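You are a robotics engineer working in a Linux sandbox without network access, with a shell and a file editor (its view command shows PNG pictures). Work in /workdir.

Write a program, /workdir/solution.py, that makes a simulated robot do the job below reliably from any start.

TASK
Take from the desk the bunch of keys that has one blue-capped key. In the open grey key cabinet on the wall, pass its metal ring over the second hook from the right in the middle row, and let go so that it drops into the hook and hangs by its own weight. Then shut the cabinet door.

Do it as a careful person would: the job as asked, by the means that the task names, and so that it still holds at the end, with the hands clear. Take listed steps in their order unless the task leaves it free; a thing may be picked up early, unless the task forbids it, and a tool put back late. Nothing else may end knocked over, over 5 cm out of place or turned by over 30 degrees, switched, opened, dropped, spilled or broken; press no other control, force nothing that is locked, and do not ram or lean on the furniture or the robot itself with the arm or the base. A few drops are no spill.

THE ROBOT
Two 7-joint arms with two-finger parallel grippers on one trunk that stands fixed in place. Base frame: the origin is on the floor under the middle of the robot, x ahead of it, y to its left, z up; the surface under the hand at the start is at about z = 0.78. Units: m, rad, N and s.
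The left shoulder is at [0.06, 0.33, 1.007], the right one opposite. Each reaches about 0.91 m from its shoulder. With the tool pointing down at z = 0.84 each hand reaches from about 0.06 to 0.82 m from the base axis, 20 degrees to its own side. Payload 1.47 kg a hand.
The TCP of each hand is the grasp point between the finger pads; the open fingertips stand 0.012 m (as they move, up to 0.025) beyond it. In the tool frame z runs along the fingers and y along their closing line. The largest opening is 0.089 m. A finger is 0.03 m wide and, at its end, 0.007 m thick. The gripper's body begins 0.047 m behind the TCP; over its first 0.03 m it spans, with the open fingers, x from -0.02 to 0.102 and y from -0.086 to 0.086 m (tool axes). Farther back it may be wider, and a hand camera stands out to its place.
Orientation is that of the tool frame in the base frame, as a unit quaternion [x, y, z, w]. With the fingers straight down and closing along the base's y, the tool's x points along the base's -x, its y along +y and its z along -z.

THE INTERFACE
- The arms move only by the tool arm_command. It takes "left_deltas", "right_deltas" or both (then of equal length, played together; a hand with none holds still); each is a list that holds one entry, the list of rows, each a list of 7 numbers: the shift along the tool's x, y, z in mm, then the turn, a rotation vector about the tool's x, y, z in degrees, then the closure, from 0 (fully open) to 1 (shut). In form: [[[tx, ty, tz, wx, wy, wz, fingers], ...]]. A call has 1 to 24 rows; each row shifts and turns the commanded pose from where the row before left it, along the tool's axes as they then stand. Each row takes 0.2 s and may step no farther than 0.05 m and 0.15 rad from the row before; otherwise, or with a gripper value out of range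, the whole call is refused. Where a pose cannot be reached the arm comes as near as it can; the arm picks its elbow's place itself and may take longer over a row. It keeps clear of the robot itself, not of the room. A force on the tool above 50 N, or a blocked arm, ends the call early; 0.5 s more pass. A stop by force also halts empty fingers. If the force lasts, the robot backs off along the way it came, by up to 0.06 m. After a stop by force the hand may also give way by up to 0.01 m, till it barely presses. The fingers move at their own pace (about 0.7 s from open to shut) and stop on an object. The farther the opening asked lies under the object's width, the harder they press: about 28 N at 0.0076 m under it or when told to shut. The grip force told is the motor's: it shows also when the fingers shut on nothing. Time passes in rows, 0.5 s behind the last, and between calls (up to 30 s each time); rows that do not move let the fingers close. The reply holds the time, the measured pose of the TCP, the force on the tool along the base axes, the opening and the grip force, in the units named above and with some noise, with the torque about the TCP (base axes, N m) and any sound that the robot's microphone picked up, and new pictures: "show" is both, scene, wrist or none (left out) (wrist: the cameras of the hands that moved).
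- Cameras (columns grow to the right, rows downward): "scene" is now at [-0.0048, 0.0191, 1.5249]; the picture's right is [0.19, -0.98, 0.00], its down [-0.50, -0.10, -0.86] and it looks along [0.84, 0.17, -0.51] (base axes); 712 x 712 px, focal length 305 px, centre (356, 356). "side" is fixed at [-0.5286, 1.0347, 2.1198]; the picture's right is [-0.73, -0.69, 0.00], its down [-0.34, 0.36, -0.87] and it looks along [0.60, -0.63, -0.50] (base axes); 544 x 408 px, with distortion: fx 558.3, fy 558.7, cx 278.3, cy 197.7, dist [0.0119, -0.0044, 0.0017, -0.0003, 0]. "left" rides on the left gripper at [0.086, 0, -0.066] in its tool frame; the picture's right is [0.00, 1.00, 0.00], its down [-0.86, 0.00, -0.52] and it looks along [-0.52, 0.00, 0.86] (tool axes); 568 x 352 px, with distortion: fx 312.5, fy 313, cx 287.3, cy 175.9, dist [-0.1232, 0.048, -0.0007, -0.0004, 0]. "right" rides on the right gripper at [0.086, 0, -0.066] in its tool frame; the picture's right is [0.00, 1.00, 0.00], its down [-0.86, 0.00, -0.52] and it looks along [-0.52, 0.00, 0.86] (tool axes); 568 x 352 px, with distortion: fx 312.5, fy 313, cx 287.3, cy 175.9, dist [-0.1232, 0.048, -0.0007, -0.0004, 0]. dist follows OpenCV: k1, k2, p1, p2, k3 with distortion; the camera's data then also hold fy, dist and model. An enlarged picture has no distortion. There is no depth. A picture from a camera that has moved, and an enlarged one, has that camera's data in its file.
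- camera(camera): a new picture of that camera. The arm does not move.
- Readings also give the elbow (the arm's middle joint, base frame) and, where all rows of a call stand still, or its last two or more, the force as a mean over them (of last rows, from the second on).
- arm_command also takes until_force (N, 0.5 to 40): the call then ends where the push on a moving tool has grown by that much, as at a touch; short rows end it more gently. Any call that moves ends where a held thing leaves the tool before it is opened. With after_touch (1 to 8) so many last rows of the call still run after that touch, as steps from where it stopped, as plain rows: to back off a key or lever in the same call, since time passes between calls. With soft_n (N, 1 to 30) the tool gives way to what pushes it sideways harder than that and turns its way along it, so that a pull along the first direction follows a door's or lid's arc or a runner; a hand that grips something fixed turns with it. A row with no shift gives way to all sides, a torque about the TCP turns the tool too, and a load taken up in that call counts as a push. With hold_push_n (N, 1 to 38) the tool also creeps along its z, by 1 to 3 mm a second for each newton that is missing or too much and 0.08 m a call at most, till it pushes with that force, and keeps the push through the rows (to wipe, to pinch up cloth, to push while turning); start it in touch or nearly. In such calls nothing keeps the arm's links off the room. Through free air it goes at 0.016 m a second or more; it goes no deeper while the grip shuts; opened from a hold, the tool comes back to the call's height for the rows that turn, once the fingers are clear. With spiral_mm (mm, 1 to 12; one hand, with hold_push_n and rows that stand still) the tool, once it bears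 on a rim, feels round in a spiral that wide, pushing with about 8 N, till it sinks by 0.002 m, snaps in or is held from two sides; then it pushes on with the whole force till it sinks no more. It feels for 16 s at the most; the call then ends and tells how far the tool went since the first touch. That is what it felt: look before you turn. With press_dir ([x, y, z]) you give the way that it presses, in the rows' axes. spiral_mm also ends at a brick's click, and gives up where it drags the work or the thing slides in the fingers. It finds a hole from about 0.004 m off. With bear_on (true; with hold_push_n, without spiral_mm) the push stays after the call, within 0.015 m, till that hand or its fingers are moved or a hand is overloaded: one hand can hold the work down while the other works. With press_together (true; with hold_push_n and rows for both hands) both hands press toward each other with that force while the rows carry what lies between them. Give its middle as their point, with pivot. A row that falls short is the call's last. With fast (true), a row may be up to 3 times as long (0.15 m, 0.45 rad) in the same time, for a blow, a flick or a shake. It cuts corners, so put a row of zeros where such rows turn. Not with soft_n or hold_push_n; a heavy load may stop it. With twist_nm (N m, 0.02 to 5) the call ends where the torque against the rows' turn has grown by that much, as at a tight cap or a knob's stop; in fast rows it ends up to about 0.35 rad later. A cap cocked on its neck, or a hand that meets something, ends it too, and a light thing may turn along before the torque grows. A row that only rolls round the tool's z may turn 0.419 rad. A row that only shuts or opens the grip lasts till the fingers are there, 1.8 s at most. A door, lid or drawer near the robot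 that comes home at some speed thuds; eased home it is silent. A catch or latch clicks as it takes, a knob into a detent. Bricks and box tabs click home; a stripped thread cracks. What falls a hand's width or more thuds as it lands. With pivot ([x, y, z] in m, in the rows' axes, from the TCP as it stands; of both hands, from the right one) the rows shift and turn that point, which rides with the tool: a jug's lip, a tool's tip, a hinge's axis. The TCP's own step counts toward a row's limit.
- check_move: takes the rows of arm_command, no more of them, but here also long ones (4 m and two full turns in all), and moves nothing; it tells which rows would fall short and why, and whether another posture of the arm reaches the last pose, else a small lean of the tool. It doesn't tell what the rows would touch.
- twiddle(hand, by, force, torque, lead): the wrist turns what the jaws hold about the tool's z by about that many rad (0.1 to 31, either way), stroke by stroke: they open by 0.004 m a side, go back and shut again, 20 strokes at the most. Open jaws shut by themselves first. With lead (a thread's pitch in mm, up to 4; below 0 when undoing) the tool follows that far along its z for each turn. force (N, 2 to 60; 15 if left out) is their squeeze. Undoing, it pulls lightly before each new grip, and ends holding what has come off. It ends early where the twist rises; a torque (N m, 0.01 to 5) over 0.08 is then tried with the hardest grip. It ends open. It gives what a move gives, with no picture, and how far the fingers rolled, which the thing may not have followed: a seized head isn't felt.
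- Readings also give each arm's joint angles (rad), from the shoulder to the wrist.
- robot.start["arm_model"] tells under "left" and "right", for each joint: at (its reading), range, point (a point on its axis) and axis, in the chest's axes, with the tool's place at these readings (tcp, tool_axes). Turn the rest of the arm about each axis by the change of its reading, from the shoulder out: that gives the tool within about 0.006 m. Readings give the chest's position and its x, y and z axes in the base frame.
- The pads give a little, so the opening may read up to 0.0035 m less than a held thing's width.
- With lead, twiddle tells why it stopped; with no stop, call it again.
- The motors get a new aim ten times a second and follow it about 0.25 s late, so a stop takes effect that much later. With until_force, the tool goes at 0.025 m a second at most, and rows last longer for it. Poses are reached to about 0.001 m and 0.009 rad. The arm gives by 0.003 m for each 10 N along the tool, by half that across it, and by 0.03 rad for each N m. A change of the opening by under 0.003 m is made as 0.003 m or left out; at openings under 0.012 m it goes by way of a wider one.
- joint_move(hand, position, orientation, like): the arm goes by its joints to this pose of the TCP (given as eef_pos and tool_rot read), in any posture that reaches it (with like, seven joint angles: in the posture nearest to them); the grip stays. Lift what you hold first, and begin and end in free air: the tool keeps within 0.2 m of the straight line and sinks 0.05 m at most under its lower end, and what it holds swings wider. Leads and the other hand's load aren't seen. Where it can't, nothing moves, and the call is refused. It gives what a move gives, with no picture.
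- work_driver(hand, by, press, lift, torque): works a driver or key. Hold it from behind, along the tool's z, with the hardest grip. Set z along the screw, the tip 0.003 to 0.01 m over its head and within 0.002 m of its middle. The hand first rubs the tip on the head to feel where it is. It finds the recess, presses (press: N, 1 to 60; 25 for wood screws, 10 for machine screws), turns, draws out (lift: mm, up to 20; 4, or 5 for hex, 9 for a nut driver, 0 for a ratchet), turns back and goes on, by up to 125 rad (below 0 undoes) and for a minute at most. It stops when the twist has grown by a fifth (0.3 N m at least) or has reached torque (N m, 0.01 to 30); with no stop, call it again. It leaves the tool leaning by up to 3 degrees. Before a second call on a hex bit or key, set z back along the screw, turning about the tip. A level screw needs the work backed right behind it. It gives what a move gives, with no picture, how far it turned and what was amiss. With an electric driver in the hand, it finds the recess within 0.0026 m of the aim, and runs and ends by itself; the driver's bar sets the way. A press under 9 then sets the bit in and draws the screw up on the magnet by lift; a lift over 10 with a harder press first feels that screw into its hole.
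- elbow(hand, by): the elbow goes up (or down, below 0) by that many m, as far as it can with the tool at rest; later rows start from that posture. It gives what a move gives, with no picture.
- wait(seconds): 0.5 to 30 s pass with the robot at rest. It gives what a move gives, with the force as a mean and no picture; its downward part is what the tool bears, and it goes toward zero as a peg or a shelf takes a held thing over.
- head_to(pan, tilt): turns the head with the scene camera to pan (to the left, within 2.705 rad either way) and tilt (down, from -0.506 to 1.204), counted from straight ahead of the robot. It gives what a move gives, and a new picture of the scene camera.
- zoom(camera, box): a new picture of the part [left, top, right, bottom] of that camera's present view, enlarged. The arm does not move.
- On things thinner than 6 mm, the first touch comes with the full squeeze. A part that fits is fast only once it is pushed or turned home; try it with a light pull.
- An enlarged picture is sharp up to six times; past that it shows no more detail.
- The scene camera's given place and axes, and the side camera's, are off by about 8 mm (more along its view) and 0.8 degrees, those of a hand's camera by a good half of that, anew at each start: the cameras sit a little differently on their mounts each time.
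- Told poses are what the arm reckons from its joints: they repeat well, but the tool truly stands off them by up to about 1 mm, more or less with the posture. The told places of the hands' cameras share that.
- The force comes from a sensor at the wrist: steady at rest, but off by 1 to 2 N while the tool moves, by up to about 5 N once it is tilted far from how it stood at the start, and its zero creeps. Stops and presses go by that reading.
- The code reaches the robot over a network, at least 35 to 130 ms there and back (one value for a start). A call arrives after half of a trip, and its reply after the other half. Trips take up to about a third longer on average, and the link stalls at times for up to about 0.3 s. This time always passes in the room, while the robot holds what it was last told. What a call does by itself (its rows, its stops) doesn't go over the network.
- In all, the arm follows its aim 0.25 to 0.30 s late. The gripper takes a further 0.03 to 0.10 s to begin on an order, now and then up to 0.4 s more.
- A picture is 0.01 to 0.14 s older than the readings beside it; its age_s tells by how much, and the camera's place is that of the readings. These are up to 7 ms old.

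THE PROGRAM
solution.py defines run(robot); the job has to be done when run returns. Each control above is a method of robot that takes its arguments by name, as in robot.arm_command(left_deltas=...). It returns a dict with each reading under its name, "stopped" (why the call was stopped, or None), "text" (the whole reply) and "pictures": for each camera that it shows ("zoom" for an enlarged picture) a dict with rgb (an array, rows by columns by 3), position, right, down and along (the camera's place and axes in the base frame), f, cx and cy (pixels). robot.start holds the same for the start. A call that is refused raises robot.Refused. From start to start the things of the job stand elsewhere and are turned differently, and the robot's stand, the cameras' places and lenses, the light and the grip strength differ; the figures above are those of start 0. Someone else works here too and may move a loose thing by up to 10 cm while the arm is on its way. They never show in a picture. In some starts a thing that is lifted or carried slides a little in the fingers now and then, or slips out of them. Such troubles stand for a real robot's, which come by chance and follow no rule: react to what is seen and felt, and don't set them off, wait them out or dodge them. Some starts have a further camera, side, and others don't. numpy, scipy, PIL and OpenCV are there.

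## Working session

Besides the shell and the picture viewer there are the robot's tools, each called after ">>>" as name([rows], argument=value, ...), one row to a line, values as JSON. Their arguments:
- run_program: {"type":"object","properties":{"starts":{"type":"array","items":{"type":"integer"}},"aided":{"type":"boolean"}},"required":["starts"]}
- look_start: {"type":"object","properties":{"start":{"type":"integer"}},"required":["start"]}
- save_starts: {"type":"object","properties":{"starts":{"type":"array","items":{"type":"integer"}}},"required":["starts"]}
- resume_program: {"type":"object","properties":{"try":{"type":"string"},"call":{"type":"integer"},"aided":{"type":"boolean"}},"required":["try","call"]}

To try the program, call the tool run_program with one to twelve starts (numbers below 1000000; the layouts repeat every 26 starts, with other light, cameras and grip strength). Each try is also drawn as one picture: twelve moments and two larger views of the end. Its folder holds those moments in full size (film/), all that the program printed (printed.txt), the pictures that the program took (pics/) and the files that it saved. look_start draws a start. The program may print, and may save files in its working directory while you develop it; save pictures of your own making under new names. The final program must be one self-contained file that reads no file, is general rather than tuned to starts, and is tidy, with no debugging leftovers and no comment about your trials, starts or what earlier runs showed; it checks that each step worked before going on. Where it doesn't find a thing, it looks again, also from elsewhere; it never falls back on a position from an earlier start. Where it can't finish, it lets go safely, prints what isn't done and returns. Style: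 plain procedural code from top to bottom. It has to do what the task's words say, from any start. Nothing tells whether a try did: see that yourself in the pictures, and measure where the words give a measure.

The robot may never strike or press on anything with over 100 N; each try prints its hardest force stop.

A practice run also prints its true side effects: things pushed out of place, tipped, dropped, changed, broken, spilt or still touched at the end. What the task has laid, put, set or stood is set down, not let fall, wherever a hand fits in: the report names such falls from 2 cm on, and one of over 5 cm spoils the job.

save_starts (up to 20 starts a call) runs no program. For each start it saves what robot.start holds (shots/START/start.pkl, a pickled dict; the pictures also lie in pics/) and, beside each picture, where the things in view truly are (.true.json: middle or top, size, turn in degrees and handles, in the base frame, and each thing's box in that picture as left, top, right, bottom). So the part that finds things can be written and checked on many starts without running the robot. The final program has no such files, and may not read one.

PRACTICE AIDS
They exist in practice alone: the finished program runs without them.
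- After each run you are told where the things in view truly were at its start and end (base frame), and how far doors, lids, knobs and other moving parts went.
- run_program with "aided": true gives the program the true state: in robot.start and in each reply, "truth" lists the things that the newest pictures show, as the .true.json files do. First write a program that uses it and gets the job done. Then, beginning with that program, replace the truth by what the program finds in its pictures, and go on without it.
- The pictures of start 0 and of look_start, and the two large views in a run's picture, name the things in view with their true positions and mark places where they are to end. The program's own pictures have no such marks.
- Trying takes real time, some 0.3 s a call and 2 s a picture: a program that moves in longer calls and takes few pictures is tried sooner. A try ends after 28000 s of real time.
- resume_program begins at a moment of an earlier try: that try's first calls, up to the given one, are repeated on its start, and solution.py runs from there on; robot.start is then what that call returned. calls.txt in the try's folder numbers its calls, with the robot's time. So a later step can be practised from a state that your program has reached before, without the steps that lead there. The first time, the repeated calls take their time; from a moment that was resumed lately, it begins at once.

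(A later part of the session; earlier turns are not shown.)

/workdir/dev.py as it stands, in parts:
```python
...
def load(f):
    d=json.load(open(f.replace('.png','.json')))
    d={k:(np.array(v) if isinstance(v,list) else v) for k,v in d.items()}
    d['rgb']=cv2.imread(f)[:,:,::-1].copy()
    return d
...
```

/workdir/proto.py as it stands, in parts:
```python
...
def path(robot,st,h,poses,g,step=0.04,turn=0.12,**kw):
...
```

View /workdir/runs/027_start21/film.png

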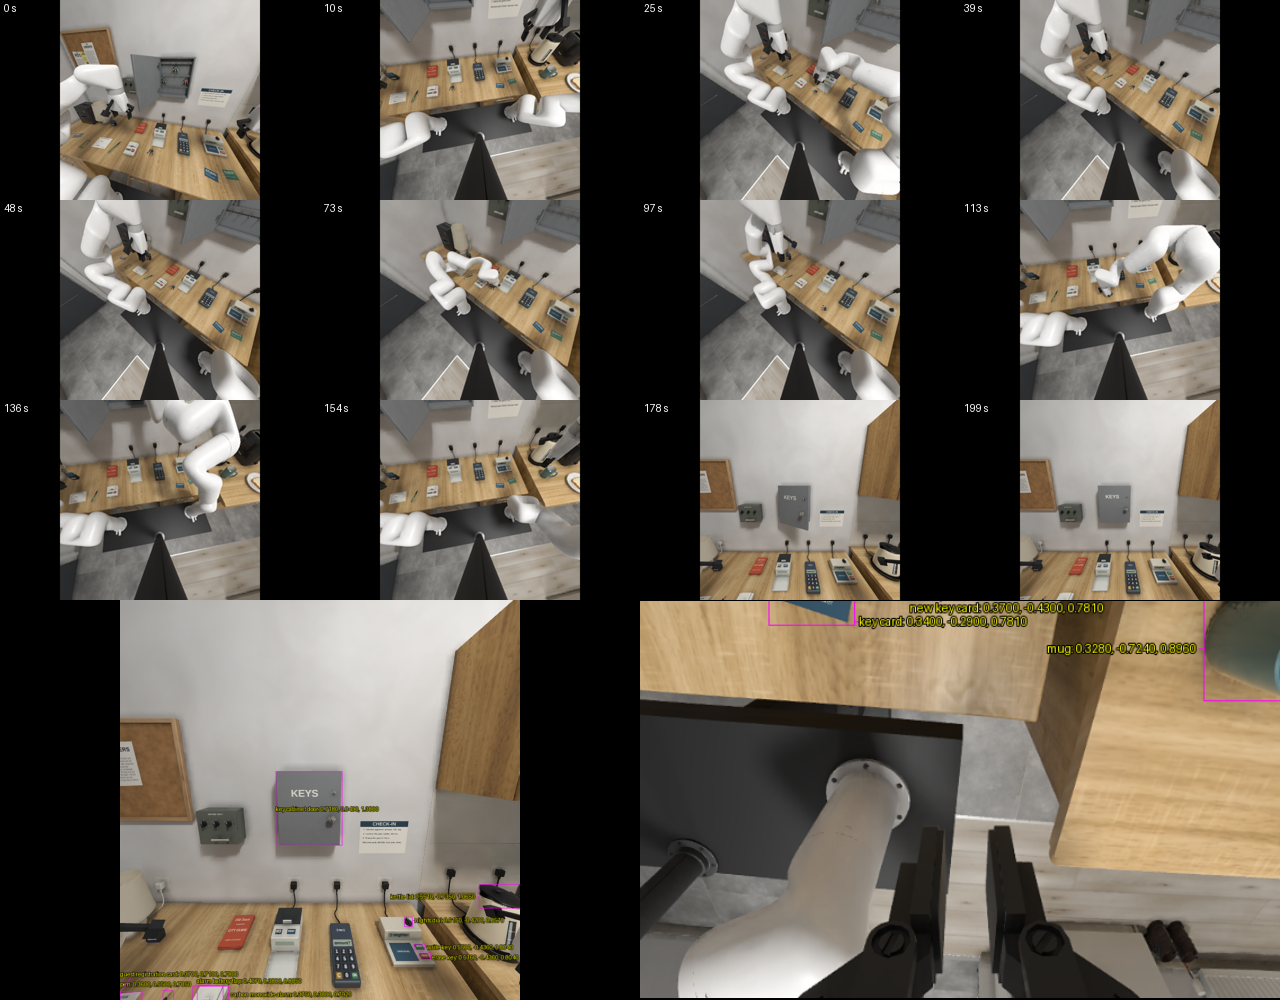

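```bash
cd /workdir && cat > tr.py <<'E'
import sys,glob,json,re
for d in sorted(glob.glob(f'runs/{sys.argv[1]}*'),key=lambda s:int(s.split('start')[1])):
    c=[l.split() for l in open(d+'/calls.txt') if l.strip()]
    m={'head_to':'H','zoom':'z','arm_command':'a','joint_move':'J','camera':'c','wait':'W'}
    print(d[5:],''.join(m.get(x[3],'?') for x in c))
    out=[]
    for f in sorted(glob.glob(d+'/pics/*_[lr][ei][fg]*.json')):
        if '/000_' in f: continue
        j=json.load(open(f)); p=j['position']
        out.append(f"{f.split('/')[-1][:5]}({p[0]:.2f},{p[1]:.2f},{p[2]:.2f})")
    print('    ',' '.join(out))
E
python3 tr.py 027; cat mont.py
```

```text
027_start13 HzaHzHzaJcaacaJaHzaJcaacaacaaaaJcaacaacaaaJJJcacacacaaaaWcaJaHzaJaaaaaHzaJaaaaaHz
     012_r(0.50,-0.08,0.98) 016_r(0.50,-0.07,0.89) 026_r(0.59,-0.08,0.98) 030_r(0.58,-0.07,0.89) 033_r(0.58,-0.07,0.87) 040_r(0.59,-0.09,0.98) 045_r(0.58,-0.07,0.89) 048_r(0.58,-0.07,0.87) 058_r(0.59,-0.06,1.47) 061_r(0.68,-0.07,1.43) 063_r(0.70,-0.07,1.43) 066_r(0.73,-0.07,1.42) 073_r(0.66,-0.08,1.42)
027_start14 HzaHzHzaJcaacaacaaaJJcacacacaaaaWcaJaHzaJaaaaaHzaJaaaaaHz
     011_r(0.36,0.18,0.98) 015_r(0.38,0.17,0.89) 018_r(0.38,0.17,0.87) 026_r(0.58,-0.04,1.46) 029_r(0.68,-0.02,1.43) 031_r(0.70,-0.02,1.43) 034_r(0.73,-0.02,1.42) 041_r(0.67,-0.03,1.42)
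027_start15 HzaHzHzaJcaacaacaaaJJJaHzHzHzaJcaacaacaaaJJJcacacacaaaaWcaJaHzaJaaaaaHzaJaaaaaHz
     011_r(0.31,-0.13,0.98) 015_r(0.31,-0.11,0.89) 018_r(0.31,-0.11,0.87) 039_r(0.46,0.05,0.98) 043_r(0.45,0.06,0.89) 046_r(0.45,0.06,0.87) 056_r(0.52,-0.17,1.46) 058_r(0.62,-0.16,1.44) 061_r(0.64,-0.16,1.43) 063_r(0.66,-0.16,1.43) 071_r(0.60,-0.17,1.42)
027_start16 HzaHzHzaJcaacaacaaaJJJcacacacaaaaWcaJaHzaJaaaaaHzaJaaaaaHz
     011_r(0.40,-0.18,0.98) 015_r(0.42,-0.21,0.89) 018_r(0.42,-0.22,0.87) 028_r(0.54,-0.07,1.46) 031_r(0.63,-0.07,1.43) 033_r(0.65,-0.07,1.43) 036_r(0.68,-0.07,1.42) 044_r(0.61,-0.08,1.42)
027_start17 HzaHzHzaJcaacaJaHzaJcaacaacaaaJJJcacacacaaaaWcaJaHzaJaaaaaHzaJaaaaaHz
     011_r(0.33,-0.16,0.98) 015_r(0.33,-0.14,0.89) 025_r(0.28,-0.10,0.98) 029_r(0.29,-0.08,0.89) 032_r(0.29,-0.08,0.87) 042_r(0.58,-0.02,1.48) 045_r(0.68,-0.02,1.44) 047_r(0.70,-0.02,1.43) 050_r(0.72,-0.02,1.43) 057_r(0.66,-0.04,1.42)
027_start18 HzaHzHzaJcaacaJaHzaJcaacaacaaaaJcaacaacaaaJJJcacacacaaaaWcaJaHzaJaaaaaHzaJaaaaaHz
     011_r(0.28,0.01,0.98) 015_r(0.28,-0.02,0.89) 025_r(0.35,-0.07,0.98) 028_r(0.34,-0.10,0.89) 032_r(0.34,-0.10,0.87) 040_r(0.35,-0.08,0.98) 044_r(0.34,-0.11,0.89) 047_r(0.34,-0.11,0.87) 057_r(0.53,-0.16,1.46) 059_r(0.63,-0.16,1.43) 062_r(0.65,-0.16,1.43) 064_r(0.67,-0.16,1.42) 072_r(0.61,-0.17,1.42)
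027_start19 HzaHzHzaJcaacaacaaaJJJcacacacaaaaWcaJaHzaJaaaaaHzaJJaaaaaHz
     011_r(0.30,-0.02,0.98) 015_r(0.33,-0.04,0.89) 018_r(0.33,-0.04,0.87) 028_r(0.53,-0.02,1.46) 030_r(0.63,-0.02,1.43) 033_r(0.66,-0.02,1.43) 035_r(0.68,-0.02,1.42) 043_r(0.62,-0.04,1.42)
027_start20 HzaHzHzaJcaacaacaaaJJJcacacacaaaaWcaJaHzaJaaaaaHzaJaaaaaHz
     011_r(0.28,0.03,0.99) 015_r(0.31,0.02,0.89) 018_r(0.30,0.02,0.87) 028_r(0.58,0.03,1.47) 031_r(0.68,0.02,1.43) 033_r(0.70,0.02,1.43) 036_r(0.73,0.02,1.42) 043_r(0.67,0.00,1.42)
027_start21 HzaHzHzHzHzaJcaacaJaHzHzHzaJacaaaaaaaaaaaaaaHzaJcaacaacaaaJJJcacacacaaaaWcaJaHzaJaaaaaHzaJaaaaaHz
     015_r(0.49,0.20,0.99) 019_r(0.45,0.19,0.89) 034_l(0.46,0.27,1.03) 059_r(0.33,-0.05,0.99) 062_r(0.31,-0.04,0.89) 066_r(0.31,-0.03,0.87) 076_r(0.52,-0.02,1.49) 078_r(0.63,-0.03,1.43) 080_r(0.65,-0.03,1.43) 083_r(0.67,-0.03,1.42) 090_r(0.61,-0.04,1.42)
027_start22 HzaHzHzaJcaacaJaHzaJcaacaacaaaJJcacacacaaaaWcaJaHzaJaaaaaHzaJaaaaaHz
     011_r(0.39,-0.26,0.98) 015_r(0.37,-0.27,0.89) 025_r(0.46,-0.25,0.98) 028_r(0.44,-0.26,0.89) 032_r(0.44,-0.26,0.87) 040_r(0.53,-0.16,1.46) 042_r(0.63,-0.17,1.43) 044_r(0.65,-0.16,1.43) 047_r(0.68,-0.17,1.42) 055_r(0.61,-0.18,1.42)
027_start23 HzaHzHzaJcaacaacaaaJJJcacacacaaaaWcaJaHzaJaaaaaHzaJaaaaaHz
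     011_r(0.41,-0.06,0.98) 015_r(0.40,-0.07,0.89) 018_r(0.40,-0.07,0.87) 028_r(0.53,0.02,1.48) 031_r(0.63,0.02,1.43) 033_r(0.65,0.03,1.43) 036_r(0.68,0.03,1.42) 043_r(0.62,0.01,1.42)
027_start24 HzaHzHzaJcaacaJaHzaJcaacaacaaaJJJJcacacacaaaaWcaJaHzaJaaaaaHzaJaaaaaHz
     011_r(0.36,0.03,0.98) 015_r(0.36,0.05,0.89) 025_r(0.35,0.08,0.99) 028_r(0.36,0.10,0.89) 032_r(0.36,0.10,0.87) 045_r(0.57,0.03,1.47) 048_r(0.68,0.03,1.43) 050_r(0.70,0.03,1.43) 053_r(0.73,0.03,1.42) 060_r(0.67,0.01,1.42)
import sys,glob,cv2,numpy as np,os
d=glob.glob(f'runs/{sys.argv[1]}*')[0]+'/pics/'
fs=sorted(glob.glob(d+'*.png'))
if len(sys.argv)>2:
    sel=sys.argv[2].split(',')
    fs=[f for f in fs if any((os.path.basename(f).startswith(s) if s[0].isdigit() else (s in f.split('/')[-1] and not f.split('/')[-1].startswith('000'))) for s in sel)]
W=int(sys.argv[3]) if len(sys.argv)>3 else 480
nc=int(sys.argv[4]) if len(sys.argv)>4 else 4
H=int(W*352/568)
ims=[]
for f in fs:
    im=cv2.imread(f);s=min(W/im.shape[1],H/im.shape[0]);im=cv2.resize(im,None,fx=s,fy=s,interpolation=cv2.INTER_AREA if s<1 else cv2.INTER_CUBIC)
    c=np.zeros((H,W,3),np.uint8);c[:im.shape[0],:im.shape[1]]=im[:H,:W];cv2.putText(c,os.path.basename(f)[:-4],(4,16),0,0.55,(0,255,255),1);ims.append(c)
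while len(ims)%nc: ims.append(np.zeros((H,W,3),np.uint8))
cv2.imwrite('v/m.jpg',np.vstack([np.hstack(ims[i:i+nc]) for i in range(0,len(ims),nc)]),[cv2.IMWRITE_JPEG_QUALITY,92])
print(len(fs))
```

```bash
cd /workdir && python3 - <<'E'
import cv2,numpy as np,glob
sel={13:['012','016','026'],17:['011','015','025'],18:['011','015','025'],21:['015','019','034'],22:['011','015','025'],24:['011','015','025']}
rows=[]
for s,ps in sel.items():
    r=[]
    for p in ps:
        f=[x for x in glob.glob(f'runs/027_start{s}/pics/{p}_*.png')][0]
        im=cv2.resize(cv2.imread(f),(426,264),interpolation=cv2.INTER_AREA); cv2.putText(im,f'{s}:{p}',(4,16),0,0.55,(0,255,255),2); r.append(im)
    rows.append(np.hstack(r))
cv2.imwrite('v/m.jpg',np.vstack(rows),[cv2.IMWRITE_JPEG_QUALITY,90])
E
```

```text
(no output)
```

View /workdir/v/m.jpg

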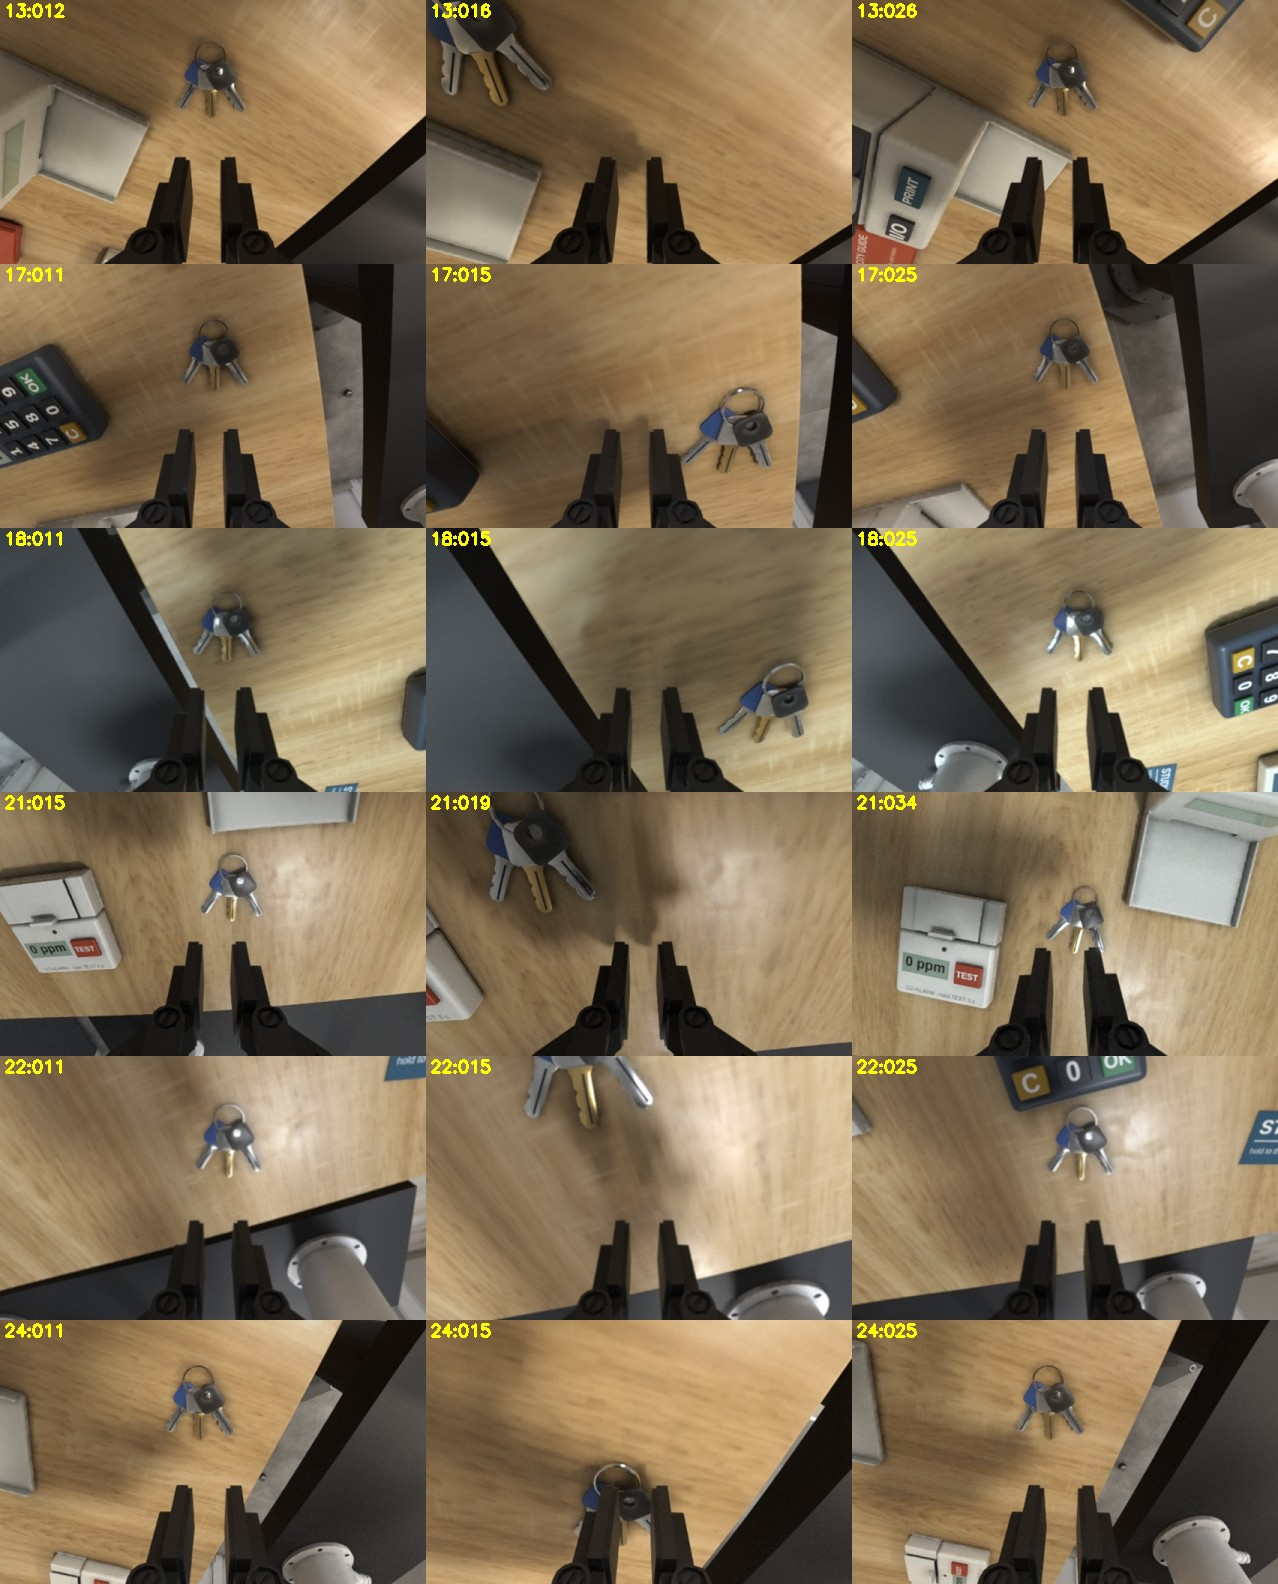

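```bash
cd /workdir && python3 - <<'E'
import cv2,numpy as np,glob,os
rows=[]
for s in range(13,25):
    fs=[f for f in sorted(glob.glob(f'runs/027_start{s}/pics/*.png')) if f.endswith(('right.png','left.png'))]
    im=cv2.imread(fs[-1]); im=cv2.resize(im,(426,264),interpolation=cv2.INTER_AREA); cv2.putText(im,f'{s}:{os.path.basename(fs[-1])[:3]}',(4,16),0,0.55,(0,255,255),2); rows.append(im)
cv2.imwrite('v/m.jpg',np.vstack([np.hstack(rows[i:i+3]) for i in range(0,12,3)]),[cv2.IMWRITE_JPEG_QUALITY,92])
E
sed -n 14,32p runs/027_start15/calls.txt | tr '\n' ';'; echo; sed -n 24,36p runs/027_start13/calls.txt | tr '\n' ';'; echo;  sed -n 24,36p runs/027_start18/calls.txt | tr '\n' ';'
```

```text
14 24.5 s arm_command;15 27.2 s arm_command;16 27.3 s camera;17 28.7 s arm_command;18 29.9 s arm_command;19 31.3 s arm_command;20 33.7 s joint_move;21 35.0 s joint_move;22 37.6 s joint_move;23 40.9 s arm_command;24 42.0 s head_to;25 42.1 s zoom;26 45.4 s head_to;27 45.5 s zoom;28 49.1 s head_to;29 49.1 s zoom;30 53.3 s arm_command;31 55.5 s joint_move;32 55.6 s camera;
24 46.3 s camera;25 47.5 s arm_command;26 50.4 s arm_command;27 50.5 s camera;28 52.1 s arm_command;29 53.4 s arm_command;30 54.8 s arm_command;31 55.7 s arm_command;32 57.0 s joint_move;33 57.1 s camera;34 58.8 s arm_command;35 62.2 s arm_command;36 62.3 s camera;
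24 37.6 s camera;25 38.7 s arm_command;26 41.3 s arm_command;27 41.4 s camera;28 42.8 s arm_command;29 44.0 s arm_command;30 45.6 s arm_command;31 46.9 s arm_command;32 48.0 s joint_move;33 48.0 s camera;34 49.6 s arm_command;35 53.0 s arm_command;36 53.1 s camera;
```

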